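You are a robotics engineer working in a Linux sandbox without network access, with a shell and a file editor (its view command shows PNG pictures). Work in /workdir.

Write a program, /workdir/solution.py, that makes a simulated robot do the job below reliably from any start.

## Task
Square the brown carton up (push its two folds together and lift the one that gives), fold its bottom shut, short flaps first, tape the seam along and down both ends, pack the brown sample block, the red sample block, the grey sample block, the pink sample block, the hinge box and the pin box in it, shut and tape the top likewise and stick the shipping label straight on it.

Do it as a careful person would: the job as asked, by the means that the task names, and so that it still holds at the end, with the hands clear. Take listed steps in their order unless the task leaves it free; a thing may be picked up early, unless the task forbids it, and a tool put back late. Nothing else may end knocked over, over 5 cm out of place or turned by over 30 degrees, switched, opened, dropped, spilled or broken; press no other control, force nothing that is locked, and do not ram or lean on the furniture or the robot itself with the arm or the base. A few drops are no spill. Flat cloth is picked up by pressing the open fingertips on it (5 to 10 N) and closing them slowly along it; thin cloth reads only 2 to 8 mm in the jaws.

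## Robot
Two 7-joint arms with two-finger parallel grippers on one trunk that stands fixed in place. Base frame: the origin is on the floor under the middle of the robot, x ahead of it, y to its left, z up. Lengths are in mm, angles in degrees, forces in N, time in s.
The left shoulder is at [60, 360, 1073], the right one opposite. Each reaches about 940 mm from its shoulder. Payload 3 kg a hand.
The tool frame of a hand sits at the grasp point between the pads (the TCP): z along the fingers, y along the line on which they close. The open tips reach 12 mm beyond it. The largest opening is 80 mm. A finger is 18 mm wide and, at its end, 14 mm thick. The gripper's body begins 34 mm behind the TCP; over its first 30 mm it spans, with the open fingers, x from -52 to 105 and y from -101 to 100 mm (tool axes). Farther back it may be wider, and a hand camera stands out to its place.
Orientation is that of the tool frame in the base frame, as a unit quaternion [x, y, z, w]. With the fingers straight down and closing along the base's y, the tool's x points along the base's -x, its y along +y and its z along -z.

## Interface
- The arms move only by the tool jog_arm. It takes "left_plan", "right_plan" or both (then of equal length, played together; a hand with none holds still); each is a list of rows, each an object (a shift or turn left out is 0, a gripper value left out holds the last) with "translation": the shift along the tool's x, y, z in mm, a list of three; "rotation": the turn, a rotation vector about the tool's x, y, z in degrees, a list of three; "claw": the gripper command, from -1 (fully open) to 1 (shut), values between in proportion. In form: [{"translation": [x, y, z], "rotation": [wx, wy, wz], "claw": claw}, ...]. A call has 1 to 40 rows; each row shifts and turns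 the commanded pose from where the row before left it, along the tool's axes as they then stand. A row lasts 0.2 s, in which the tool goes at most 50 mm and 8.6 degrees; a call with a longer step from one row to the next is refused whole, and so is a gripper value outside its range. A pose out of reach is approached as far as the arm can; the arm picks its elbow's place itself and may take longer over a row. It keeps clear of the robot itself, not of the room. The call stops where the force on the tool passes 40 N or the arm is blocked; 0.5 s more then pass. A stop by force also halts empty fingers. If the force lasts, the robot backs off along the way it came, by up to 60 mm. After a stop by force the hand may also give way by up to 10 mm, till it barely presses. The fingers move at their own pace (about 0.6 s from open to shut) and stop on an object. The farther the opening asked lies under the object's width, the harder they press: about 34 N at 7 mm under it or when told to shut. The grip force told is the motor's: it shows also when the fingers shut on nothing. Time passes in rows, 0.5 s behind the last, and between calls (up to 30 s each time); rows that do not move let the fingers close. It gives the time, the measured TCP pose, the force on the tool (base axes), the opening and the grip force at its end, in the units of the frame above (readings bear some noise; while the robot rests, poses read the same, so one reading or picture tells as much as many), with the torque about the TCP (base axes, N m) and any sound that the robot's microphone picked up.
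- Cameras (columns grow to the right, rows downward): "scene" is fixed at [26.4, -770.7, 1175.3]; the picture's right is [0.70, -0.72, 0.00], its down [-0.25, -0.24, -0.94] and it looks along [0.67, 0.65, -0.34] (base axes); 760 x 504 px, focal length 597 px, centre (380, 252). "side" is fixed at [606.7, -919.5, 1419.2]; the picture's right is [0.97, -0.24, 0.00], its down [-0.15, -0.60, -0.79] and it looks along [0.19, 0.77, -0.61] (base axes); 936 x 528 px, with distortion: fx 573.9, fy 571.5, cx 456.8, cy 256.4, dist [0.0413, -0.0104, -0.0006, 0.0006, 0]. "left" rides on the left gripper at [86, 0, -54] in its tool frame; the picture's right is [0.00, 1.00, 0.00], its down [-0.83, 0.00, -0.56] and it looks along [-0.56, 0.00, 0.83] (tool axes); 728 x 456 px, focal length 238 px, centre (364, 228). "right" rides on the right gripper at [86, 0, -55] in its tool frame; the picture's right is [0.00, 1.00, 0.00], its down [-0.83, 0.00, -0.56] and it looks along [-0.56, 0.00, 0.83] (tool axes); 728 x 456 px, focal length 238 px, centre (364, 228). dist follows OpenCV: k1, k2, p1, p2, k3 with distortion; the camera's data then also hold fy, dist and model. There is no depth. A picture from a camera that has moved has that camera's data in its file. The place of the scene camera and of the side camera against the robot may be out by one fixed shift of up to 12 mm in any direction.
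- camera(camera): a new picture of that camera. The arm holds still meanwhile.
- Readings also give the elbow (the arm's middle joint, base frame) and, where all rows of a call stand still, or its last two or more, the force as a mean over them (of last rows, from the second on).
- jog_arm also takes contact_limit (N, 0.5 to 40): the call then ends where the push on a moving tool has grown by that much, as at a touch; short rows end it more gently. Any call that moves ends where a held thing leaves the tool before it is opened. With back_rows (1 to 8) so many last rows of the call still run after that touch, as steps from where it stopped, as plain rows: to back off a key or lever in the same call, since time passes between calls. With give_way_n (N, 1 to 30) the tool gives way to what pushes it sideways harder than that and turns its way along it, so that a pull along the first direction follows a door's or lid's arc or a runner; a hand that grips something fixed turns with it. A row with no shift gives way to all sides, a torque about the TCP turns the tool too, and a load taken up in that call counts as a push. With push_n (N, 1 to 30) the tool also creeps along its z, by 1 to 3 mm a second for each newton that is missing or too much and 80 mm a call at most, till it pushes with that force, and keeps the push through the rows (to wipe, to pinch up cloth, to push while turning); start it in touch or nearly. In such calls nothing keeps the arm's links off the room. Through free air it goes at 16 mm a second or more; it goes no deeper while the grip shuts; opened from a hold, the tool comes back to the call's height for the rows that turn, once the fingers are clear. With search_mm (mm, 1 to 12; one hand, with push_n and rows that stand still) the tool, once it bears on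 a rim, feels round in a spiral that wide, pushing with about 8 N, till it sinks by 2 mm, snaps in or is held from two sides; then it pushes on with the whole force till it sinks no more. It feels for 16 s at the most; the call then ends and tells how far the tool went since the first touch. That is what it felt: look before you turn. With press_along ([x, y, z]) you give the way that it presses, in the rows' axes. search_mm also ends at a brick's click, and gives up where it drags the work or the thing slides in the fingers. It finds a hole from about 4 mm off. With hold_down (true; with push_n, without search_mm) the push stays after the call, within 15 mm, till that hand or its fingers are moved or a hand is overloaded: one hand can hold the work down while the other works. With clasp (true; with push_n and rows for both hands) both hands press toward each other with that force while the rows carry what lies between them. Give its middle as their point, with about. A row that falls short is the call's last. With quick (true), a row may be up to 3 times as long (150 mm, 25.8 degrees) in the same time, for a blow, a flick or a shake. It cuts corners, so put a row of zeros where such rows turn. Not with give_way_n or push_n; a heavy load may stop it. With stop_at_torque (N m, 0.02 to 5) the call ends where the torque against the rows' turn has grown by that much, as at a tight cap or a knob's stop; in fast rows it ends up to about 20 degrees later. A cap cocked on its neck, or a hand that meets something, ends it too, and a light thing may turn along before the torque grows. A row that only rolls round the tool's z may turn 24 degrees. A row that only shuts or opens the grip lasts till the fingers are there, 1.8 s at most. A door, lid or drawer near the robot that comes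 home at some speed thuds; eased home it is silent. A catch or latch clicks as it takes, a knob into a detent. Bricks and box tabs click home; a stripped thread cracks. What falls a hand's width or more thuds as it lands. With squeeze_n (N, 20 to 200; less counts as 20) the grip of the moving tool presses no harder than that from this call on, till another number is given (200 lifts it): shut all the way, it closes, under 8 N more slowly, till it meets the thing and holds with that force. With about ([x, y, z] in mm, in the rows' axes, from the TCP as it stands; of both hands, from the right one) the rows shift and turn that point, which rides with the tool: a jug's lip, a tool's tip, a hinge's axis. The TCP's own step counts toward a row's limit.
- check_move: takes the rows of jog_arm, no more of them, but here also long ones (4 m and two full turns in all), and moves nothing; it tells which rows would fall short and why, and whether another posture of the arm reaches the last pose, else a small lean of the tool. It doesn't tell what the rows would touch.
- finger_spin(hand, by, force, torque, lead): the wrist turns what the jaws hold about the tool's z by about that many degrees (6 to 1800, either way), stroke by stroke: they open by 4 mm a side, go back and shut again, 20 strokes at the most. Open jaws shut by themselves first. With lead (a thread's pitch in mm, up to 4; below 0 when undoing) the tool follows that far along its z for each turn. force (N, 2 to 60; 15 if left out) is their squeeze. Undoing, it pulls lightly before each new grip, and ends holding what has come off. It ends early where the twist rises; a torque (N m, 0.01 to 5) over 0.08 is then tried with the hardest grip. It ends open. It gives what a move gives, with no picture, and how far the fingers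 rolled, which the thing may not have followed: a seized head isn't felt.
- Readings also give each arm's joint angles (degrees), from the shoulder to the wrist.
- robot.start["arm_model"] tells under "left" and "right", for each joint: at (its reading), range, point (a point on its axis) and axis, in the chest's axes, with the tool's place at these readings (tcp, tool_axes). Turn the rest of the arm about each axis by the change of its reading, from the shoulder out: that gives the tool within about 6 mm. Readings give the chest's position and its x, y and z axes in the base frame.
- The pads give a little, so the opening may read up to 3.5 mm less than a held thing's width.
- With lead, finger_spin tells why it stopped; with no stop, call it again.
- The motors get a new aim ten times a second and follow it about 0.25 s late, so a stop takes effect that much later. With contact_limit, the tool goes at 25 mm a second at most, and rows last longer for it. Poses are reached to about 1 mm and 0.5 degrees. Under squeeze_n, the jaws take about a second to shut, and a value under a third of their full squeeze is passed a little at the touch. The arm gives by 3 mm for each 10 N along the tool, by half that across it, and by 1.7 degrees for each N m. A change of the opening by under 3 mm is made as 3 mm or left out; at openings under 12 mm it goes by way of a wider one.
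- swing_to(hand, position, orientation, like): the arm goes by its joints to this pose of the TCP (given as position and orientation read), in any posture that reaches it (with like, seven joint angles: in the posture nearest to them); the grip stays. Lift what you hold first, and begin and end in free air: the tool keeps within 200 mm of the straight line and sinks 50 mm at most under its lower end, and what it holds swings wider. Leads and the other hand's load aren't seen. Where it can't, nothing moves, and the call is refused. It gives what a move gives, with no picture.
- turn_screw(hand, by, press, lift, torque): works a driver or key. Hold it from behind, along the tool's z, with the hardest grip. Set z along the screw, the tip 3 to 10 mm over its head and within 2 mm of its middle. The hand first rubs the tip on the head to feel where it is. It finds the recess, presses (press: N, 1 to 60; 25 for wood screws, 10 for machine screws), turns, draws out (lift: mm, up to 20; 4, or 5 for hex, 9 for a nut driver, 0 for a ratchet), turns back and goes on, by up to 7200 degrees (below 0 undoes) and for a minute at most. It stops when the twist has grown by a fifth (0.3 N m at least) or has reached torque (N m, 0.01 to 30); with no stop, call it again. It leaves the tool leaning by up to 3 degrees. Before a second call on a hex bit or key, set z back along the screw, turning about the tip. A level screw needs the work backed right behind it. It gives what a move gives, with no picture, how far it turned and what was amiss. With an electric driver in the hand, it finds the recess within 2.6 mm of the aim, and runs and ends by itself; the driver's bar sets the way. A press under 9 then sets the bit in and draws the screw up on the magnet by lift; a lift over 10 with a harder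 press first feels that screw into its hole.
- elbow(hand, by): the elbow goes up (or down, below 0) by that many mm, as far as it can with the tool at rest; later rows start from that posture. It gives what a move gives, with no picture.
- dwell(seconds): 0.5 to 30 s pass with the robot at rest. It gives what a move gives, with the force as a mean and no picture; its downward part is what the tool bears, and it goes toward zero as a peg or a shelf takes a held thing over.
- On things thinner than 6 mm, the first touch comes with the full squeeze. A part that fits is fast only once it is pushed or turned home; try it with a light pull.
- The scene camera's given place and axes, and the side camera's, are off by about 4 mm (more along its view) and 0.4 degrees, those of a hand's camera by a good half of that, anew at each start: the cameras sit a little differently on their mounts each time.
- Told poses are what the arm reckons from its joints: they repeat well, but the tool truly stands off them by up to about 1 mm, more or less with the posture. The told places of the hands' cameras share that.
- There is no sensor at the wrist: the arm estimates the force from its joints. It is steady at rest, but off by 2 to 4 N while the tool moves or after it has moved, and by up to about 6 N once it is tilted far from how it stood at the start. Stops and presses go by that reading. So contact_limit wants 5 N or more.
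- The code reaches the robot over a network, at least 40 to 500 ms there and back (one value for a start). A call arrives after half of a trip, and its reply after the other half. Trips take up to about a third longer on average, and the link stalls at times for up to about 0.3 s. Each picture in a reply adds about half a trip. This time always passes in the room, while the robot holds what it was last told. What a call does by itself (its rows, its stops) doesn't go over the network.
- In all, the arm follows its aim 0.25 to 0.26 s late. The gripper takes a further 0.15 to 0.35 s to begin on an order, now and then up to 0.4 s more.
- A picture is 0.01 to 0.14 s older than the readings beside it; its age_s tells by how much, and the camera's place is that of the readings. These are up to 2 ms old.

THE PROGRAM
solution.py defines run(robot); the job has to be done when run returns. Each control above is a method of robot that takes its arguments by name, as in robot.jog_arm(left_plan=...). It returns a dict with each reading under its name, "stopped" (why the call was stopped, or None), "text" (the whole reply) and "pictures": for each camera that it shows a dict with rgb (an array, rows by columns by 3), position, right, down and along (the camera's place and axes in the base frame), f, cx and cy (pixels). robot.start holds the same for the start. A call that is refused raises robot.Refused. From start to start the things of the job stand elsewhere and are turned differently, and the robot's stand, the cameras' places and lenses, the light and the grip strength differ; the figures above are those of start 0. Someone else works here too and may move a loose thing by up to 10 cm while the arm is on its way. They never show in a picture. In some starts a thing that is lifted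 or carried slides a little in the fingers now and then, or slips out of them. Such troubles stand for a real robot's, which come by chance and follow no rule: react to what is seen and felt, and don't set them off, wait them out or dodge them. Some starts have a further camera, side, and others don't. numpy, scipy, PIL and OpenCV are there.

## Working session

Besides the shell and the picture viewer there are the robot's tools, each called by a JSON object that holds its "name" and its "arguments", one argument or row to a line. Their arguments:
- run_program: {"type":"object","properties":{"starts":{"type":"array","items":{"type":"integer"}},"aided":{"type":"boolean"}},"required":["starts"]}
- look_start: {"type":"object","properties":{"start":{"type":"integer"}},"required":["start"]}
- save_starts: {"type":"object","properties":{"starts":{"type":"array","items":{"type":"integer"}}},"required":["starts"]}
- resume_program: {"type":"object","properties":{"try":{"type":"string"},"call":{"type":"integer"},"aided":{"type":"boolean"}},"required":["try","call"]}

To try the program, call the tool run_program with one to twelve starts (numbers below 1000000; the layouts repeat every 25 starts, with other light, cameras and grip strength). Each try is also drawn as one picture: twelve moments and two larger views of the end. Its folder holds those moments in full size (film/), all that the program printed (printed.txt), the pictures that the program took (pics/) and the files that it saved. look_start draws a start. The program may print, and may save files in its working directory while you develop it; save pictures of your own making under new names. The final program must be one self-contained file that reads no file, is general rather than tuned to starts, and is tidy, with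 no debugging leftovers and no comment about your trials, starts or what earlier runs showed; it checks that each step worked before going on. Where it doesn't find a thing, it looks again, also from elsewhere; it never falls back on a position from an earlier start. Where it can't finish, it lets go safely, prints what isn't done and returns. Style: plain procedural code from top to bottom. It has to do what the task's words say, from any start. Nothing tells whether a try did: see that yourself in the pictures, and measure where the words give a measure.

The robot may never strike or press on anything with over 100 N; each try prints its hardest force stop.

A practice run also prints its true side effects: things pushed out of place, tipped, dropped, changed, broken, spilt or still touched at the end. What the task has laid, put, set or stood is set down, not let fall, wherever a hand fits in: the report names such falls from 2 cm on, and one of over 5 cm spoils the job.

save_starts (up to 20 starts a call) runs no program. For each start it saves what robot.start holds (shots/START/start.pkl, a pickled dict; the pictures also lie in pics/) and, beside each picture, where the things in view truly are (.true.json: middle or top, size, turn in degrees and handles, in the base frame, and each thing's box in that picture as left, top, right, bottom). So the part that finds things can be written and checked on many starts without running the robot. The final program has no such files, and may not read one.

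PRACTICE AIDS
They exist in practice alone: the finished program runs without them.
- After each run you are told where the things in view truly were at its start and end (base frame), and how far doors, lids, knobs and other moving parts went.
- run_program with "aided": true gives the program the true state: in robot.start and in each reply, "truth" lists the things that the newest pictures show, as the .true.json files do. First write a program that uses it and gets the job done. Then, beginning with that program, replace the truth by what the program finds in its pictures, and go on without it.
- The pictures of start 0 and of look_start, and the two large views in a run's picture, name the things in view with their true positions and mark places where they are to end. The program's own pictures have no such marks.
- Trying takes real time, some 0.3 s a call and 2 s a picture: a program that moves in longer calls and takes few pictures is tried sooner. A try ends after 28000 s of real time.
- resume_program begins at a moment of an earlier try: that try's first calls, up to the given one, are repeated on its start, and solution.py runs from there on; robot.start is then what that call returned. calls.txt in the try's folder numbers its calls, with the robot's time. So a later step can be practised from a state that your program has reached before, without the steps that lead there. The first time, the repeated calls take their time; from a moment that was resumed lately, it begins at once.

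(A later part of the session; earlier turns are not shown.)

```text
truly, at the end (base frame, mm): brown carton middle [693.0, -263.0, 792.0], turned -54.0 degrees; sample block middle [656.0, -290.0, 754.0], turned -144.0 degrees; brown carton inside top [622.0, -313.0, 748.0], turned -54.0 degrees; sample block middle [587.0, -340.0, 754.0], turned 36.0 degrees; sample block middle [657.0, -290.0, 776.0], turned -145.0 degrees; sample block middle [587.0, -341.0, 776.0], turned 37.0 degrees; hinge box middle [658.0, -289.0, 803.0], turned -144.0 degrees; pin box middle [587.0, -340.0, 803.0], turned -144.0 degrees; shipping label middle [594.0, -344.0, 845.0], turned -145.0 degrees; red tape gun middle [764.0, -677.0, 769.0], turned 15.0 degrees; brown carton left top flap middle [579.0, -251.0, 839.0], turned to 90.9 degrees (shut 90.0, open 0.0); brown carton front top flap middle [657.0, -288.0, 843.0], turned to 90.2 degrees (shut 90.0, open 0.0); brown carton left wall middle [553.0, -216.0, 792.0], turned to 87.8 degrees (shut 90.0, open 0.0); brown carton right wall middle [695.0, -415.0, 792.0], turned to 87.8 degrees (shut 90.0, open 0.0); brown carton back top flap middle [590.0, -343.0, 843.0], turned to 90.2 degrees (shut 90.0, open 0.0); brown carton right top flap middle [668.0, -381.0, 839.0], turned to 90.9 degrees (shut 90.0, open 0.0)
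truly, parts that move: brown carton front bottom flap turns from 90 (shut) to 0 (open) degrees: 0 at the start, 0 to 90.3 on the way, 90 at the end; brown carton back bottom flap turns from 90 (shut) to 0 (open) degrees: 0 at the start, -2.7 to 90.3 on the way, 90 at the end; brown carton left bottom flap turns from 90 (shut) to 0 (open) degrees: 0 at the start, -0.1 to 172 on the way, 89.7 at the end; brown carton right bottom flap turns from 90 (shut) to 0 (open) degrees: -0 at the start, -0 to 172 on the way, 89.7 at the end; brown carton back wall turns from 90 (shut) to 0 (open) degrees: 178 at the start, 85.1 to 178 on the way, 92.2 at the end; brown carton left wall turns from 90 (shut) to 0 (open) degrees: 2 at the start, 2 to 94.9 on the way, 87.8 at the end; brown carton right wall turns from 90 (shut) to 0 (open) degrees: 2 at the start, 2 to 94.9 on the way, 87.8 at the end; brown carton right top flap turns from 90 (shut) to 0 (open) degrees: -0 at the start, -0.2 to 172 on the way, 90.9 at the end
[226 464s] whole True [0, 0, 0, 4, 0] 171.9
[496 1000s] whole True [0, 0, 0, 4, 0] 170.7
The carton is packed, taped and labelled.
[544 1103s] press_label@542 put_gun_back@544 label [-41.5  -5.2  -0.7] thuds []

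start 210: the program ran to its end; ended at 1189 s after 533 calls; force stops 1, the hardest at 40 N; side effects: none; picture: runs/098_start210/film.png
truly, at the start (base frame, mm): brown carton middle [711.0, -150.0, 742.0], turned -84.0 degrees; sample block middle [588.0, 148.0, 751.0], turned 8.0 degrees; brown carton inside top [667.0, -155.0, 828.0], turned -84.0 degrees; sample block middle [708.0, 277.0, 751.0], turned 64.0 degrees; sample block middle [619.0, 32.0, 751.0], turned -85.0 degrees; sample block middle [611.0, 264.0, 751.0], turned -4.0 degrees; hinge box middle [751.0, 130.0, 756.0], turned -81.0 degrees; pin box middle [870.0, 239.0, 756.0], turned 147.0 degrees; shipping label middle [844.0, 101.0, 815.0], turned -100.0 degrees; brown carton front bottom flap middle [618.0, -160.0, 742.0], turned to 0.0 degrees (shut 90.0, open 0.0); brown carton left bottom flap middle [618.0, -125.0, 749.0], turned to 0.0 degrees (shut 90.0, open 0.0); brown carton back bottom flap middle [636.0, -329.0, 752.0], turned to 0.0 degrees (shut 90.0, open 0.0); brown carton left wall middle [708.0, -115.0, 749.0], turned to 2.0 degrees (shut 90.0, open 0.0); brown carton back wall middle [729.0, -319.0, 752.0], turned to 178.0 degrees (shut 90.0, open 0.0); brown carton right bottom flap middle [643.0, -363.0, 745.0], turned to -0.0 degrees (shut 90.0, open 0.0); brown carton right wall middle [733.0, -354.0, 745.0], turned to 2.0 degrees (shut 90.0, open 0.0)
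truly, at the end (base frame, mm): brown carton middle [696.0, -263.0, 792.0], turned -55.0 degrees; sample block middle [660.0, -293.0, 754.0], turned 35.0 degrees; brown carton inside top [626.0, -313.0, 748.0], turned -55.0 degrees; sample block middle [592.0, -343.0, 755.0], turned 36.0 degrees; sample block middle [661.0, -293.0, 776.0], turned 35.0 degrees; sample block middle [591.0, -343.0, 776.0], turned 36.0 degrees; hinge box middle [661.0, -293.0, 803.0], turned 35.0 degrees; pin box middle [592.0, -343.0, 803.0], turned 36.0 degrees; shipping label middle [597.0, -344.0, 845.0], turned -144.0 degrees; red tape gun middle [809.0, -547.0, 769.0], turned 8.0 degrees; brown carton right wall middle [698.0, -415.0, 792.0], turned to 87.7 degrees (shut 90.0, open 0.0); brown carton right top flap middle [672.0, -381.0, 838.0], turned to 91.8 degrees (shut 90.0, open 0.0); brown carton left top flap middle [583.0, -251.0, 838.0], turned to 91.6 degrees (shut 90.0, open 0.0); brown carton back top flap middle [594.0, -344.0, 843.0], turned to 90.2 degrees (shut 90.0, open 0.0); brown carton left wall middle [557.0, -216.0, 792.0], turned to 87.7 degrees (shut 90.0, open 0.0); brown carton front top flap middle [661.0, -288.0, 843.0], turned to 90.2 degrees (shut 90.0, open 0.0)
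truly, parts that move: brown carton front bottom flap turns from 90 (shut) to 0 (open) degrees: 0 at the start, 0 to 90.3 on the way, 90 at the end; brown carton left bottom flap turns from 90 (shut) to 0 (open) degrees: 0 at the start, 0 to 172 on the way, 89.7 at the end; brown carton back bottom flap turns from 90 (shut) to 0 (open) degrees: 0 at the start, -2.6 to 90.3 on the way, 90 at the end; brown carton left wall turns from 90 (shut) to 0 (open) degrees: 2 at the start, 2 to 94.1 on the way, 87.7 at the end; brown carton back wall turns from 90 (shut) to 0 (open) degrees: 178 at the start, 85.9 to 178 on the way, 92.3 at the end; brown carton right bottom flap turns from 90 (shut) to 0 (open) degrees: -0 at the start, -0.1 to 172 on the way, 89.7 at the end; brown carton right wall turns from 90 (shut) to 0 (open) degrees: 2 at the start, 2 to 94.1 on the way, 87.7 at the end; brown carton right top flap turns from 90 (shut) to 0 (open) degrees: -0 at the start, -0 to 172 on the way, 91.8 at the end
[160 385s] whole True [0, 0, 0, 2, 0] 173.6
[485 1074s] whole True [0, 0, 0, 2, 0] 173.4
The carton is packed, taped and labelled.
[533 1188s] press_label@531 put_gun_back@533 label [-41.2  -3.    1. ] thuds []

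start 217: the program ran to its end; ended at 1210 s after 527 calls; force stops 0; side effects: none; picture: runs/098_start217/film.png
truly, at the start (base frame, mm): brown carton middle [721.0, -156.0, 742.0], turned -100.0 degrees; sample block middle [654.0, 56.0, 751.0], turned -95.0 degrees; brown carton inside top [677.0, -149.0, 828.0], turned -100.0 degrees; sample block middle [614.0, 287.0, 751.0], turned -131.0 degrees; sample block middle [771.0, 44.0, 751.0], turned 140.0 degrees; sample block middle [676.0, 171.0, 751.0], turned -159.0 degrees; hinge box middle [781.0, 240.0, 756.0], turned 17.0 degrees; pin box middle [765.0, 149.0, 756.0], turned -95.0 degrees; shipping label middle [898.0, 123.0, 815.0], turned -83.0 degrees; brown carton front bottom flap middle [628.0, -141.0, 742.0], turned to 0.0 degrees (shut 90.0, open 0.0); brown carton back bottom flap middle [600.0, -308.0, 752.0], turned to 0.0 degrees (shut 90.0, open 0.0); brown carton left bottom flap middle [638.0, -107.0, 749.0], turned to 0.0 degrees (shut 90.0, open 0.0); brown carton right bottom flap middle [598.0, -344.0, 745.0], turned to -0.0 degrees (shut 90.0, open 0.0); brown carton back wall middle [693.0, -324.0, 752.0], turned to 178.0 degrees (shut 90.0, open 0.0); brown carton left wall middle [726.0, -122.0, 749.0], turned to 2.0 degrees (shut 90.0, open 0.0); brown carton right wall middle [687.0, -359.0, 745.0], turned to 2.0 degrees (shut 90.0, open 0.0)
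truly, at the end (base frame, mm): brown carton middle [695.0, -262.0, 792.0], turned -54.0 degrees; sample block middle [660.0, -291.0, 754.0], turned 36.0 degrees; brown carton inside top [625.0, -313.0, 748.0], turned -54.0 degrees; sample block middle [591.0, -341.0, 754.0], turned 36.0 degrees; sample block middle [662.0, -290.0, 776.0], turned -145.0 degrees; sample block middle [590.0, -341.0, 776.0], turned 35.0 degrees; hinge box middle [661.0, -291.0, 803.0], turned 36.0 degrees; pin box middle [592.0, -340.0, 803.0], turned -144.0 degrees; shipping label middle [598.0, -345.0, 845.0], turned -145.0 degrees; red tape gun middle [738.0, -597.0, 769.0], turned 0.0 degrees; brown carton right wall middle [698.0, -414.0, 792.0], turned to 87.8 degrees (shut 90.0, open 0.0); brown carton right top flap middle [671.0, -380.0, 838.0], turned to 92.1 degrees (shut 90.0, open 0.0); brown carton left top flap middle [582.0, -251.0, 838.0], turned to 92.1 degrees (shut 90.0, open 0.0); brown carton right bottom flap middle [671.0, -380.0, 745.0], turned to 89.7 degrees (shut 90.0, open 0.0); brown carton back top flap middle [593.0, -343.0, 843.0], turned to 90.3 degrees (shut 90.0, open 0.0); brown carton back wall middle [558.0, -369.0, 792.0], turned to 92.2 degrees (shut 90.0, open 0.0)
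truly, parts that move: brown carton front bottom flap turns from 90 (shut) to 0 (open) degrees: 0 at the start, 0 to 90.4 on the way, 90 at the end; brown carton back bottom flap turns from 90 (shut) to 0 (open) degrees: 0 at the start, -2.5 to 90.3 on the way, 90 at the end; brown carton left bottom flap turns from 90 (shut) to 0 (open) degrees: 0 at the start, -0.4 to 172 on the way, 89.7 at the end; brown carton right bottom flap turns from 90 (shut) to 0 (open) degrees: -0 at the start, -0.3 to 172 on the way, 89.7 at the end; brown carton back wall turns from 90 (shut) to 0 (open) degrees: 178 at the start, 84.8 to 178 on the way, 92.2 at the end; brown carton left wall turns from 90 (shut) to 0 (open) degrees: 2 at the start, 2 to 95.2 on the way, 87.8 at the end; brown carton right wall turns from 90 (shut) to 0 (open) degrees: 2 at the start, 2 to 95.2 on the way, 87.8 at the end; brown carton right top flap turns from 90 (shut) to 0 (open) degrees: -0 at the start, -0.3 to 172 on the way, 92.1 at the end
[160 387s] whole True [0, 0, 0, 0, 2] 172.3
[479 1096s] whole True [0, 0, 0, 2, 0] 170.7
The carton is packed, taped and labelled.
[527 1209s] press_label@525 put_gun_back@527 label [-39.   -3.7  -0.4] thuds ['202bring_item']

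start 219: the program ran to its end; ended at 1043 s after 526 calls; force stops 0; side effects: none; picture: runs/098_start219/film.png
truly, at the start (base frame, mm): brown carton middle [735.0, -205.0, 742.0], turned -90.0 degrees; sample block middle [676.0, 193.0, 751.0], turned 142.0 degrees; brown carton inside top [690.0, -205.0, 828.0], turned -90.0 degrees; sample block middle [601.0, 100.0, 751.0], turned -92.0 degrees; sample block middle [671.0, -40.0, 751.0], turned 82.0 degrees; sample block middle [681.0, 100.0, 751.0], turned -88.0 degrees; hinge box middle [752.0, -21.0, 756.0], turned 2.0 degrees; pin box middle [775.0, 76.0, 756.0], turned 134.0 degrees; shipping label middle [865.0, 25.0, 815.0], turned -90.0 degrees; brown carton front bottom flap middle [641.0, -205.0, 742.0], turned to 0.0 degrees (shut 90.0, open 0.0); brown carton left bottom flap middle [645.0, -170.0, 749.0], turned to 0.0 degrees (shut 90.0, open 0.0); brown carton back bottom flap middle [641.0, -375.0, 752.0], turned to 0.0 degrees (shut 90.0, open 0.0); brown carton right bottom flap middle [645.0, -410.0, 745.0], turned to -0.0 degrees (shut 90.0, open 0.0); brown carton left wall middle [735.0, -170.0, 749.0], turned to 2.0 degrees (shut 90.0, open 0.0); brown carton back wall middle [735.0, -375.0, 752.0], turned to 178.0 degrees (shut 90.0, open 0.0); brown carton right wall middle [735.0, -410.0, 745.0], turned to 2.0 degrees (shut 90.0, open 0.0)
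truly, at the end (base frame, mm): brown carton middle [694.0, -262.0, 792.0], turned -54.0 degrees; sample block middle [658.0, -290.0, 754.0], turned -144.0 degrees; brown carton inside top [623.0, -312.0, 748.0], turned -54.0 degrees; sample block middle [590.0, -340.0, 754.0], turned 36.0 degrees; sample block middle [659.0, -289.0, 776.0], turned 35.0 degrees; sample block middle [589.0, -339.0, 776.0], turned -144.0 degrees; hinge box middle [658.0, -289.0, 803.0], turned 35.0 degrees; pin box middle [589.0, -339.0, 803.0], turned 36.0 degrees; shipping label middle [596.0, -345.0, 845.0], turned -144.0 degrees; red tape gun middle [736.0, -625.0, 769.0], turned 11.0 degrees; brown carton left top flap middle [580.0, -250.0, 838.0], turned to 91.0 degrees (shut 90.0, open 0.0); brown carton right wall middle [697.0, -414.0, 792.0], turned to 87.7 degrees (shut 90.0, open 0.0); brown carton right top flap middle [670.0, -380.0, 839.0], turned to 90.7 degrees (shut 90.0, open 0.0); brown carton front top flap middle [659.0, -287.0, 843.0], turned to 90.2 degrees (shut 90.0, open 0.0); brown carton left wall middle [554.0, -217.0, 792.0], turned to 87.7 degrees (shut 90.0, open 0.0); brown carton right bottom flap middle [670.0, -380.0, 745.0], turned to 89.7 degrees (shut 90.0, open 0.0)
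truly, parts that move: brown carton front bottom flap turns from 90 (shut) to 0 (open) degrees: 0 at the start, 0 to 90.3 on the way, 90 at the end; brown carton left bottom flap turns from 90 (shut) to 0 (open) degrees: 0 at the start, 0 to 171 on the way, 89.7 at the end; brown carton back bottom flap turns from 90 (shut) to 0 (open) degrees: 0 at the start, -2.5 to 90.3 on the way, 90 at the end; brown carton right bottom flap turns from 90 (shut) to 0 (open) degrees: -0 at the start, -0.1 to 172 on the way, 89.7 at the end; brown carton left wall turns from 90 (shut) to 0 (open) degrees: 2 at the start, 2 to 95.4 on the way, 87.7 at the end; brown carton back wall turns from 90 (shut) to 0 (open) degrees: 178 at the start, 84.6 to 178 on the way, 92.3 at the end; brown carton right wall turns from 90 (shut) to 0 (open) degrees: 2 at the start, 2 to 95.4 on the way, 87.7 at the end; brown carton back top flap turns from 90 (shut) to 0 (open) degrees: 0 at the start, 0 to 90.3 on the way, 90.2 at the end
[211 437s] whole True [0, 0, 0, 2, 0] 172.3
[478 945s] whole True [0, 0, 0, 4, 0] 172.8
The carton is packed, taped and labelled.
[526 1043s] press_label@524 put_gun_back@526 label [-40.9  -6.7  -0.6] thuds ['203carry_gun']

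start 220: the program ran to its end; ended at 1057 s after 477 calls; force stops 0; side effects: none; picture: runs/098_start220/film.png
truly, at the start (base frame, mm): brown carton middle [735.0, -155.0, 742.0], turned -90.0 degrees; sample block middle [601.0, 45.0, 751.0], turned -87.0 degrees; brown carton inside top [690.0, -155.0, 828.0], turned -90.0 degrees; sample block middle [579.0, 230.0, 751.0], turned -178.0 degrees; sample block middle [772.0, 46.0, 751.0], turned -28.0 degrees; sample block middle [707.0, 159.0, 751.0], turned -133.0 degrees; hinge box middle [583.0, 132.0, 756.0], turned 24.0 degrees; pin box middle [816.0, 215.0, 756.0], turned -18.0 degrees; shipping label middle [865.0, 75.0, 815.0], turned -90.0 degrees; brown carton front bottom flap middle [641.0, -155.0, 742.0], turned to 0.0 degrees (shut 90.0, open 0.0); brown carton left bottom flap middle [645.0, -120.0, 749.0], turned to 0.0 degrees (shut 90.0, open 0.0); brown carton back bottom flap middle [641.0, -325.0, 752.0], turned to 0.0 degrees (shut 90.0, open 0.0); brown carton left wall middle [735.0, -120.0, 749.0], turned to 2.0 degrees (shut 90.0, open 0.0); brown carton right bottom flap middle [645.0, -360.0, 745.0], turned to -0.0 degrees (shut 90.0, open 0.0); brown carton back wall middle [735.0, -325.0, 752.0], turned to 178.0 degrees (shut 90.0, open 0.0); brown carton right wall middle [735.0, -360.0, 745.0], turned to 2.0 degrees (shut 90.0, open 0.0)
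truly, at the end (base frame, mm): brown carton middle [693.0, -261.0, 792.0], turned -55.0 degrees; sample block middle [660.0, -289.0, 754.0], turned 36.0 degrees; brown carton inside top [622.0, -311.0, 748.0], turned -55.0 degrees; sample block middle [588.0, -339.0, 754.0], turned -144.0 degrees; sample block middle [659.0, -289.0, 776.0], turned 35.0 degrees; sample block middle [589.0, -338.0, 776.0], turned 35.0 degrees; hinge box middle [658.0, -290.0, 803.0], turned 35.0 degrees; pin box middle [588.0, -338.0, 803.0], turned -145.0 degrees; shipping label middle [592.0, -343.0, 845.0], turned -145.0 degrees; red tape gun middle [732.0, -576.0, 769.0], turned 10.0 degrees; brown carton right wall middle [694.0, -413.0, 792.0], turned to 87.8 degrees (shut 90.0, open 0.0); brown carton right top flap middle [668.0, -379.0, 839.0], turned to 90.8 degrees (shut 90.0, open 0.0); brown carton left top flap middle [580.0, -249.0, 838.0], turned to 91.4 degrees (shut 90.0, open 0.0); brown carton right bottom flap middle [668.0, -379.0, 745.0], turned to 89.7 degrees (shut 90.0, open 0.0); brown carton back top flap middle [590.0, -342.0, 843.0], turned to 90.2 degrees (shut 90.0, open 0.0); brown carton back wall middle [555.0, -367.0, 792.0], turned to 92.2 degrees (shut 90.0, open 0.0)
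truly, parts that move: brown carton front bottom flap turns from 90 (shut) to 0 (open) degrees: 0 at the start, 0 to 90.3 on the way, 90 at the end; brown carton left bottom flap turns from 90 (shut) to 0 (open) degrees: 0 at the start, -0.3 to 172 on the way, 89.7 at the end; brown carton back bottom flap turns from 90 (shut) to 0 (open) degrees: 0 at the start, -3 to 90.3 on the way, 90 at the end; brown carton left wall turns from 90 (shut) to 0 (open) degrees: 2 at the start, 2 to 94 on the way, 87.8 at the end; brown carton right bottom flap turns from 90 (shut) to 0 (open) degrees: -0 at the start, -0 to 172 on the way, 89.7 at the end; brown carton back wall turns from 90 (shut) to 0 (open) degrees: 178 at the start, 86 to 178 on the way, 92.2 at the end; brown carton right wall turns from 90 (shut) to 0 (open) degrees: 2 at the start, 2 to 94 on the way, 87.8 at the end; brown carton right top flap turns from 90 (shut) to 0 (open) degrees: -0 at the start, -0.2 to 172 on the way, 90.8 at the end
[161 369s] whole True [0, 2, 0, 2, 0] 171.3
[429 942s] whole True [0, 0, 0, 4, 0] 173.0
The carton is packed, taped and labelled.
[477 1056s] press_label@475 put_gun_back@477 label [-40.7  -3.2   0.4] thuds []

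start 221: the program ran to its end; ended at 1178 s after 549 calls; force stops 0; side effects: none; picture: runs/098_start221/film.png
truly, at the start (base frame, mm): brown carton middle [735.0, -155.0, 742.0], turned -90.0 degrees; sample block middle [768.0, 137.0, 751.0], turned 20.0 degrees; brown carton inside top [690.0, -155.0, 828.0], turned -90.0 degrees; sample block middle [657.0, 216.0, 751.0], turned 173.0 degrees; sample block middle [681.0, 45.0, 751.0], turned -93.0 degrees; sample block middle [782.0, 247.0, 751.0], turned 162.0 degrees; hinge box middle [761.0, 45.0, 756.0], turned -88.0 degrees; pin box middle [878.0, 185.0, 756.0], turned 31.0 degrees; shipping label middle [865.0, 75.0, 815.0], turned -90.0 degrees; brown carton front bottom flap middle [641.0, -155.0, 742.0], turned to 0.0 degrees (shut 90.0, open 0.0); brown carton left bottom flap middle [645.0, -120.0, 749.0], turned to 0.0 degrees (shut 90.0, open 0.0); brown carton back bottom flap middle [641.0, -325.0, 752.0], turned to 0.0 degrees (shut 90.0, open 0.0); brown carton left wall middle [735.0, -120.0, 749.0], turned to 2.0 degrees (shut 90.0, open 0.0); brown carton right bottom flap middle [645.0, -360.0, 745.0], turned to -0.0 degrees (shut 90.0, open 0.0); brown carton back wall middle [735.0, -325.0, 752.0], turned to 178.0 degrees (shut 90.0, open 0.0); brown carton right wall middle [735.0, -360.0, 745.0], turned to 2.0 degrees (shut 90.0, open 0.0)
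truly, at the end (base frame, mm): brown carton middle [695.0, -263.0, 792.0], turned -54.0 degrees; sample block middle [660.0, -291.0, 754.0], turned 36.0 degrees; brown carton inside top [624.0, -313.0, 748.0], turned -54.0 degrees; sample block middle [662.0, -291.0, 776.0], turned 35.0 degrees; sample block middle [592.0, -340.0, 776.0], turned -144.0 degrees; hinge box middle [661.0, -292.0, 803.0], turned 36.0 degrees; pin box middle [592.0, -340.0, 803.0], turned 36.0 degrees; shipping label middle [594.0, -344.0, 845.0], turned -145.0 degrees; red tape gun middle [734.0, -575.0, 769.0], turned 11.0 degrees; brown carton right wall middle [697.0, -415.0, 792.0], turned to 87.8 degrees (shut 90.0, open 0.0); brown carton right top flap middle [671.0, -381.0, 838.0], turned to 91.4 degrees (shut 90.0, open 0.0); brown carton left top flap middle [581.0, -251.0, 838.0], turned to 91.3 degrees (shut 90.0, open 0.0); brown carton back top flap middle [593.0, -344.0, 843.0], turned to 90.2 degrees (shut 90.0, open 0.0); brown carton right bottom flap middle [671.0, -381.0, 745.0], turned to 89.7 degrees (shut 90.0, open 0.0); brown carton back wall middle [558.0, -369.0, 792.0], turned to 92.2 degrees (shut 90.0, open 0.0); brown carton front top flap middle [660.0, -288.0, 843.0], turned to 90.2 degrees (shut 90.0, open 0.0)
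truly, parts that move: brown carton front bottom flap turns from 90 (shut) to 0 (open) degrees: 0 at the start, 0 to 90.3 on the way, 90 at the end; brown carton left bottom flap turns from 90 (shut) to 0 (open) degrees: 0 at the start, 0 to 172 on the way, 89.7 at the end; brown carton back bottom flap turns from 90 (shut) to 0 (open) degrees: 0 at the start, -2.6 to 90.3 on the way, 90 at the end; brown carton left wall turns from 90 (shut) to 0 (open) degrees: 2 at the start, 2 to 94 on the way, 87.8 at the end; brown carton right bottom flap turns from 90 (shut) to 0 (open) degrees: -0 at the start, -0 to 172 on the way, 89.7 at the end; brown carton back wall turns from 90 (shut) to 0 (open) degrees: 178 at the start, 86 to 178 on the way, 92.2 at the end; brown carton right wall turns from 90 (shut) to 0 (open) degrees: 2 at the start, 2 to 94 on the way, 87.8 at the end; brown carton right top flap turns from 90 (shut) to 0 (open) degrees: -0 at the start, -0.3 to 172 on the way, 91.4 at the end
[160 362s] whole True [0, 0, 0, 2, 0] 172.7
[501 1066s] whole True [0, 0, 0, 2, 0] 172.5
The carton is packed, taped and labelled.
[549 1177s] press_label@547 put_gun_back@549 label [-40.3  -3.    0.3] thuds []

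start 223: the program ran to its end; ended at 1305 s after 744 calls; force stops 0; side effects: none; picture: runs/098_start223/film.png
truly, at the start (base frame, mm): brown carton middle [765.0, -216.0, 742.0], turned -90.0 degrees; sample block middle [649.0, 92.0, 751.0], turned -85.0 degrees; brown carton inside top [720.0, -216.0, 828.0], turned -90.0 degrees; sample block middle [725.0, 97.0, 751.0], turned -74.0 degrees; sample block middle [736.0, 212.0, 751.0], turned 95.0 degrees; sample block middle [723.0, -18.0, 751.0], turned 82.0 degrees; hinge box middle [631.0, 192.0, 756.0], turned 66.0 degrees; pin box middle [851.0, 167.0, 756.0], turned 33.0 degrees; shipping label middle [806.0, 10.0, 815.0], turned -90.0 degrees; brown carton front bottom flap middle [671.0, -216.0, 742.0], turned to 0.0 degrees (shut 90.0, open 0.0); brown carton left bottom flap middle [675.0, -181.0, 749.0], turned to 0.0 degrees (shut 90.0, open 0.0); brown carton back bottom flap middle [670.0, -386.0, 752.0], turned to 0.0 degrees (shut 90.0, open 0.0); brown carton right bottom flap middle [674.0, -421.0, 745.0], turned to -0.0 degrees (shut 90.0, open 0.0); brown carton left wall middle [765.0, -181.0, 749.0], turned to 2.0 degrees (shut 90.0, open 0.0); brown carton back wall middle [764.0, -386.0, 752.0], turned to 178.0 degrees (shut 90.0, open 0.0); brown carton right wall middle [764.0, -421.0, 745.0], turned to 2.0 degrees (shut 90.0, open 0.0)
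truly, at the end (base frame, mm): brown carton middle [661.0, -330.0, 876.0], turned -33.0 degrees; sample block middle [649.0, 92.0, 751.0], turned -85.0 degrees; brown carton inside top [707.0, -257.0, 921.0], turned -33.0 degrees; sample block middle [725.0, 97.0, 751.0], turned -74.0 degrees; sample block middle [736.0, 212.0, 751.0], turned 95.0 degrees; sample block middle [656.0, 300.0, 751.0], turned 180.0 degrees; hinge box middle [631.0, 192.0, 756.0], turned 66.0 degrees; pin box middle [851.0, 167.0, 756.0], turned 33.0 degrees; shipping label middle [806.0, 10.0, 815.0], turned -90.0 degrees; red tape gun middle [725.0, -741.0, 769.0], turned 0.0 degrees; brown carton left bottom flap middle [643.0, -217.0, 923.0], turned to 90.1 degrees (shut 90.0, open 0.0); brown carton left wall middle [607.0, -193.0, 876.0], turned to 87.8 degrees (shut 90.0, open 0.0); brown carton back bottom flap middle [736.0, -223.0, 927.0], turned to 90.3 degrees (shut 90.0, open 0.0); brown carton back wall middle [759.0, -187.0, 876.0], turned to 92.2 degrees (shut 90.0, open 0.0); label feeder middle [832.0, 10.0, 777.0], turned -90.0 degrees; brown carton front bottom flap middle [684.0, -293.0, 927.0], turned to 90.2 degrees (shut 90.0, open 0.0)
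truly, parts that move: brown carton front bottom flap turns from 90 (shut) to 0 (open) degrees: 0 at the start, 0 to 90.3 on the way, 90.2 at the end; brown carton left bottom flap turns from 90 (shut) to 0 (open) degrees: 0 at the start, -0.5 to 171.8 on the way, 90.1 at the end; brown carton back bottom flap turns from 90 (shut) to 0 (open) degrees: 0 at the start, -3 to 90.3 on the way, 90.3 at the end; brown carton right bottom flap turns from 90 (shut) to 0 (open) degrees: -0 at the start, -0 to 172 on the way, 90.8 at the end; brown carton left wall turns from 90 (shut) to 0 (open) degrees: 2 at the start, 2 to 93.4 on the way, 87.8 at the end; brown carton back wall turns from 90 (shut) to 0 (open) degrees: 178 at the start, 86.6 to 178 on the way, 92.2 at the end; brown carton right wall turns from 90 (shut) to 0 (open) degrees: 2 at the start, 2 to 93.4 on the way, 87.8 at the end; brown carton right top flap turns from 90 (shut) to 0 (open) degrees: -0 at the start, -0 to 0.2 on the way, 0.2 at the end
tape_seam: the tape gun could not be picked up
tape_seam: the tape gun could not be picked up
tape_seam: the tape gun could not be picked up
tape_seam: the tape was not cut
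Stopped, because it went wrong four times. Not done: tape the bottom, lay the tape gun aside again, turn the carton over, pack it, carry it to the taping place, fold the top's short flaps, fold the top's long flaps, tape the top, carry it to the labelling place, take the label, lay it on the carton, press it down, put the tape gun back.
[744 1305s] fold_short_flaps@110 fold_long_flaps@117 label None thuds []
```

```bash
cd /workdir; cat src/i_tape.py; cat dev/t.sh
```

```text
# ---------------------------------------------------------------- taping

TAPING_POSTURE = (-10, 45, -10, -75, 105, 108, 140)
END, TOP = 136.5, 13.0
GUN_LENGTH = 175.0


def gun_pose(y, z, lean):
    """The right hand when the gun's roller is at y, z of the rim's frame and its handle trails by lean."""
    u, v = -sin(lean) * Y - cos(lean) * Z, sin(lean) * Z - cos(lean) * Y
    return at_rim(vec(-2, y, z) - state["gun length"] * u + 27 * v, np.column_stack([u, v, np.cross(u, v)]) @ DOWN)


def steady_pose(above, aside=0, back=0):
    """The left hand's shut fingers on the far flap, beside the gun's way."""
    return at_rim(vec(65 + aside, 60 + back, 18 + above), rot(Z, -70) @ rot(X, -42) @ rot(Z, -115) @ DOWN, 0)


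def roll(*steps, speed=30):
    """Leads the roller through steps (y, z, lean) and gives what was heard meanwhile."""
    state["heard"], state["roller"] = "", steps[-1]
    move(right=[gun_pose(*step) for step in steps], speed=speed, turn=18)
    if not 17 < opening("right") < 25:
        raise Trouble("the gun has slipped in the fingers")
    return state["heard"]


def feel_gun_length():
    """Feels with the roller for the carton's top, which tells how far it stands out of the hand. Tells whether that is as it should be."""
    state["roller"] = (-95, TOP, -2)
    touch = shifted(gun_pose(*state["roller"]), -45 * state["rim"][1][:, 0])
    move(right=shifted(touch, 30 * Z), speed=90, turn=18)
    if not gun_sits_well() or not move(right=shifted(touch, -12 * Z), contact_limit=6, speed=15):
        return False
    state["gun length"] += aim("right")[0][2] - touch[0][2]
    move(right=shifted(aim("right"), 20 * Z), speed=30)
    return abs(state["gun length"] - GUN_LENGTH) < 15


def bring_gun():
    """Fetches the gun; if it shifts in the fingers on the way, lays it down and takes it anew."""
    for _ in range(5):
        state["gun length"] = GUN_LENGTH
        take_gun(145)
        carry_gun(gun_pose(-175, 60, -30), TAPING_POSTURE)
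        if gun_sits_well() and feel_gun_length():
            return
        lift_gun_off()
        carry_gun_off(GUN_PARK)
    raise Trouble("the gun keeps shifting in the fingers")


def take_bearings():
    """Lets the right hand rest in free air, and notes the force that it then feels and its opening."""
    settle("right")
    state["free"] = vec(*state["now"]["right_ft_force"]), opening("right")


def presses_hard(inward, pry):
    """Whether the gun is pushed back hard, or pries the jaws open by more than pry."""
    force, width = state["free"]
    return (force - state["now"]["right_ft_force"]) @ state["rim"][1] @ vec(0, *inward) > 7 or opening("right") > width + pry


def press_on(stretches, inward, most, pry=0.4):
    """Rolls the tape on, stretch by stretch. Where none is heard to unroll, it goes over that stretch again, further inward.

    Gives how much further that was in the end.
    """
    depth = 0
    for stretch in stretches:
        while "rip" not in roll(*(step + depth * vec(*inward, 0) for step in stretch)):
            if depth >= most or presses_hard(inward, pry):
                break
            depth += 2
    return depth


def press_on_top(*ys):
    press_on([[(y, TOP - 1.5, -2) for y in ends] for ends in zip(ys, ys[1:])], (0, -1), 4)


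def steady_carton():
    """Takes the left hand from the seam, which the tape now holds, to the far flap, and presses that."""
    move(left=[hold_pose(90, 30), shifted(hold_pose(90, 50), state["rim"][1] @ (90 * X), 0), steady_pose(30, 30)], speed=80)
    move(left=steady_pose(8), speed=80)
    settle("left")
    move(left=steady_pose(-10), speed=30)


def roll_tape():
    """Rolls the tape up one end wall, along the seam and down the other end wall, and cuts it there.

    The roller goes round the corners in the air, because it would jam on them.
    On the first wall it presses in anew for each stretch, because a weak grip gives way under a steady push.
    """
    roll((-150, 35, -25), (-155, 0, -38), (-147, -55, -38), speed=70)
    take_bearings()
    press_on([[(-7 - END, z, -38), (4.5 - END, z + 8, -38), (4.5 - END, z + 13, -38)] for z in (-55, -35, -15)], (1, 0), 8, 1.1)
    roll((-END, 8, -36), (-131, 18, -22), (-118, 20, -2))
    take_bearings()
    press_on_top(-118, *range(-110, 0, 20))
    steady_carton()
    press_on_top(*range(-10, 100, 20), 121)
    roll((125, TOP + 3, 5), (135, TOP + 3, 35), (END + 7, 6, 56), (END + 7, -12, 56))
    take_bearings()
    wall = END - press_on([[(END + 1, -12, 56), (END, -14, 56)]], (-1, 0), 10)
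    roll((wall - 1, -26, 56))
    wall -= press_on([[(wall - 1, -26, 56), (wall - 1.5, -48, 56)]], (-1, 0), 4)
    for deeper in (1.5, 3.5, 5.5):
        if "snap" in roll((wall - deeper, -55, 56), (wall - deeper, -55, 39), speed=20) or "snap" in roll((wall - deeper, -55, 36)):
            return
    raise Trouble("the tape was not cut")


def lift_gun_off():
    """Takes the gun off the carton, wherever its roller is on it."""
    if state["roller"] is not None:
        (y, z, lean), state["roller"] = state["roller"], None
        if abs(y) > 125:
            y = 172 * np.sign(y)
            move(right=gun_pose(y, z + 2, lean), speed=50)
        move(right=[gun_pose(y, 60, np.clip(lean, -30, 20)), gun_pose(np.clip(y, -110, -60), 90, 0)], speed=90, turn=18)


def draw_back():
    """Takes the left hand and the gun off the carton."""
    if opening("left") > 10:
        move(left=[hold_pose(90, 30), shifted(hold_pose(90, 100), state["rim"][1] @ (70 * Y))], speed=80)
    else:
        move(left=steady_pose(30, 30), speed=80)
    move(left=steady_pose(170, 190, 200), speed=120)
    lift_gun_off()


def shows_tape(pic, y, z):
    """Whether the spot y, z of the rim's frame looks more orange than the card beside it."""
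    origin, axes = state["rim"]
    spots = project(pic, origin + vec(*((x, y, z) for x in (0, -55, 55))) @ axes.T).astype(np.float32)
    middle, *beside = cv2.remap(cv2.blur(pic["red"] - pic["blue"], (5, 5)), spots[None, :, 0], spots[None, :, 1], cv2.INTER_LINEAR)[0]
    return middle > np.mean(beside) + 0.13


def tape_is_whole():
    origin, axes = state["rim"]
    travel(right=facing("right", origin + axes @ vec(-150, -270, 130), origin - 30 * Z))
    spots = [(y, 0) for y in range(10, 120, 20)] + [(123.5, z) for z in (-12, -28, -46)]
    pics = {hand: look(hand) for hand in HANDS}
    return all(shows_tape(pics[hand], SIDE[hand] * y, z) for hand in HANDS for y, z in spots)


def tape_seam(lower):
    if not carton_is_at(TAPING_PLACE):
        carry_between_hands(TAPING_PLACE, lower)
        find_carton((*TAPING_PLACE, 90), *state["shape"])
    hold_flaps_shut(lower)
    state["roller"] = None
    try:
        bring_gun()
        roll_tape()
    finally:
        draw_back()
    carry_gun_off(GUN_PARK if lower == OPEN else state["gun's place"])
    set_rim(find_carton(state["carton"], SHUT, lower), lower)
    if not tape_is_whole():
        raise Trouble("the tape has a gap")
#!/bin/bash
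# t.sh run from to
awk -v a=$2 -v b=$3 '$1>=a && $1<=b' /workdir/runs/$1/trace.txt | grep -v " settle " | sed -e 's/ T\[[^]]*\]//g; s/ q\[[^]]*\]//g; s/; the commanded pose is now.*heard/ heard/; s/; the commanded pose is now.*//; s/stopped in row//; s/the force on the tool changed by as much as was asked/TOUCH/; s/the held thing left the tool/LEFT/' | cut -c1-${4:-150}
```

```bash
cd /workdir && awk '$1>=116 && $1<=165' runs/098_start223/trace.txt | sed 's/ q\[[^]]*\]//g' | cut -c1-170
```

```text
118 239.6 hold_flaps_shut [625, -180, 1064] F[-2.0, -0.1, 2.3] T[0.13, -0.04, 0.25] o36.1 | [688, -365, 1058] F[-3.9, -0.8, -0.5] T[0.26, -0.55, 0.11] o0.0  
119 240.6 settle   
120 242.6 hold_flaps_shut [619, -188, 996] F[-2.6, -0.3, 1.4] T[0.07, -0.07, 0.27] o36.1 | [697, -358, 989] F[-2.7, -3.2, -0.9] T[0.25, -0.48, 0.21] o0.0  
121 245.8 hold_flaps_shut [721, -328, 943] F[-4.5, -4.9, 13.6] T[0.45, -0.14, 0.39] o0.0  
122 249.0 hold_flaps_shut [605, -208, 943] F[-3.1, 2.1, 15.2] T[0.14, -0.11, 0.15] o35.7  
123 251.4 hold_flaps_shut [752, -352, 1046] F[0.0, -1.8, -2.4] T[0.31, -0.14, 0.11] o0.0  
124 253.9 hold_flaps_shut [701, -436, 1129] F[-0.4, -1.2, -2.1] T[0.28, 0.0, 0.07] o0.0  
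127 260.2 find_gun [659, -759, 919] F[-1.0, -0.9, -0.6] T[0.08, -0.08, 0.05] o49.8  
129 261.9 close_on_gun [691, -758, 851] F[-0.7, -1.2, 0.2] T[0.12, -0.12, -0.03] o49.8  
130 263.6 close_on_gun [690, -758, 806] F[-0.8, 0.8, -0.8] T[-0.08, -0.19, 0.15] o49.8  
131 265.6 close_on_gun [689, -759, 771] F[-0.6, -0.3, -1.1] T[0.22, -0.13, 0.27] o49.8  
132 267.3 close_on_gun [689, -759, 771] F[-0.9, -0.6, 0.3] T[0.22, -0.34, 0.2] o22.0  
134 271.8 take_gun [689, -759, 915] F[-0.6, -1.7, -4.7] T[0.15, 0.1, 0.01] o22.0  
136 273.7 carry_gun [689, -758, 816] F[-0.6, -1.0, -4.4] T[0.0, -0.06, 0.14] o22.0  
137 276.7 put_gun [690, -759, 774] F[-3.5, -0.3, 2.5] T[-0.02, -0.22, 0.22] o22.0  
138 278.8 let_gun_go [690, -759, 774] F[-1.9, -0.8, -1.3] T[0.15, -0.34, 0.1] o50.2  
139 280.1 let_gun_go [689, -759, 888] F[-2.2, -0.9, -2.0] T[0.16, -0.26, -0.09] o50.2  
140 281.1 find_gun [657, -759, 918] F[-0.6, -1.7, -2.6] T[0.26, -0.09, 0.21] o50.2  
142 283.0 close_on_gun [692, -760, 849] F[-0.3, -2.3, -1.0] T[0.31, -0.19, 0.18] o50.2  
143 283.9 close_on_gun [692, -760, 804] F[0.6, -1.5, -1.1] T[0.19, -0.01, 0.23] o50.2  
144 286.7 close_on_gun [692, -759, 770] F[-1.4, -1.7, -0.6] T[0.21, -0.18, 0.27] o50.2  
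145 289.1 close_on_gun [692, -760, 768] F[-2.4, -0.1, -1.7] T[-0.03, -0.26, 0.16] o22.0  
147 292.6 take_gun [692, -760, 860] F[-0.9, -0.9, -0.8] T[0.07, -0.16, 0.05] o0.0 stopped in row 12 (right hand): the held thing left the tool; the commanded pose is now 
148 293.8 take_gun [604, -209, 943] F[-7.4, 2.3, 22.0] T[0.29, -0.14, 0.32] o35.7  
149 295.7 take_gun [692, -759, 916] F[-2.0, -0.5, -1.8] T[0.13, -0.24, 0.02] o0.0  
150 297.1 let_gun_go [692, -759, 916] F[-2.1, 0.1, -0.9] T[-0.03, -0.33, 0.14] o49.8  
151 298.1 find_gun [660, -759, 919] F[-0.1, -0.1, -2.4] T[0.22, -0.04, 0.16] o49.8  
153 300.4 find_gun [634, -786, 920] F[-0.3, -1.3, -0.8] T[0.2, -0.09, 0.17] o49.8  
155 302.8 close_on_gun [666, -785, 851] F[-0.5, 0.1, -1.6] T[0.09, -0.12, 0.08] o49.8  
156 303.8 close_on_gun [666, -784, 806] F[-1.8, -1.8, -0.7] T[0.21, -0.18, 0.19] o49.8  
157 305.8 close_on_gun [666, -784, 770] F[-1.5, -1.8, -1.2] T[0.33, -0.31, 0.23] o49.8  
158 307.7 close_on_gun [666, -784, 771] F[-3.2, -1.1, 1.1] T[0.61, -0.24, 0.23] o22.0  
160 312.2 take_gun [665, -784, 915] F[-2.6, -1.0, -7.0] T[0.07, -0.07, -0.02] o22.0  
162 314.2 carry_gun [666, -784, 815] F[-1.5, -2.4, -4.6] T[0.28, -0.13, 0.13] o22.0  
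163 317.5 put_gun [666, -785, 774] F[-0.9, 0.8, -0.1] T[-0.08, 0.19, 0.31] o22.0 stopped in row 12 (right hand): the force on the tool changed by as much as was asked; th
164 318.7 put_gun [604, -210, 943] F[-5.3, -1.6, 20.2] T[0.3, -0.17, 0.2] o35.7  
165 319.9 let_gun_go [665, -784, 773] F[-0.4, -0.3, -1.2] T[0.11, -0.04, 0.27] o50.2  
```

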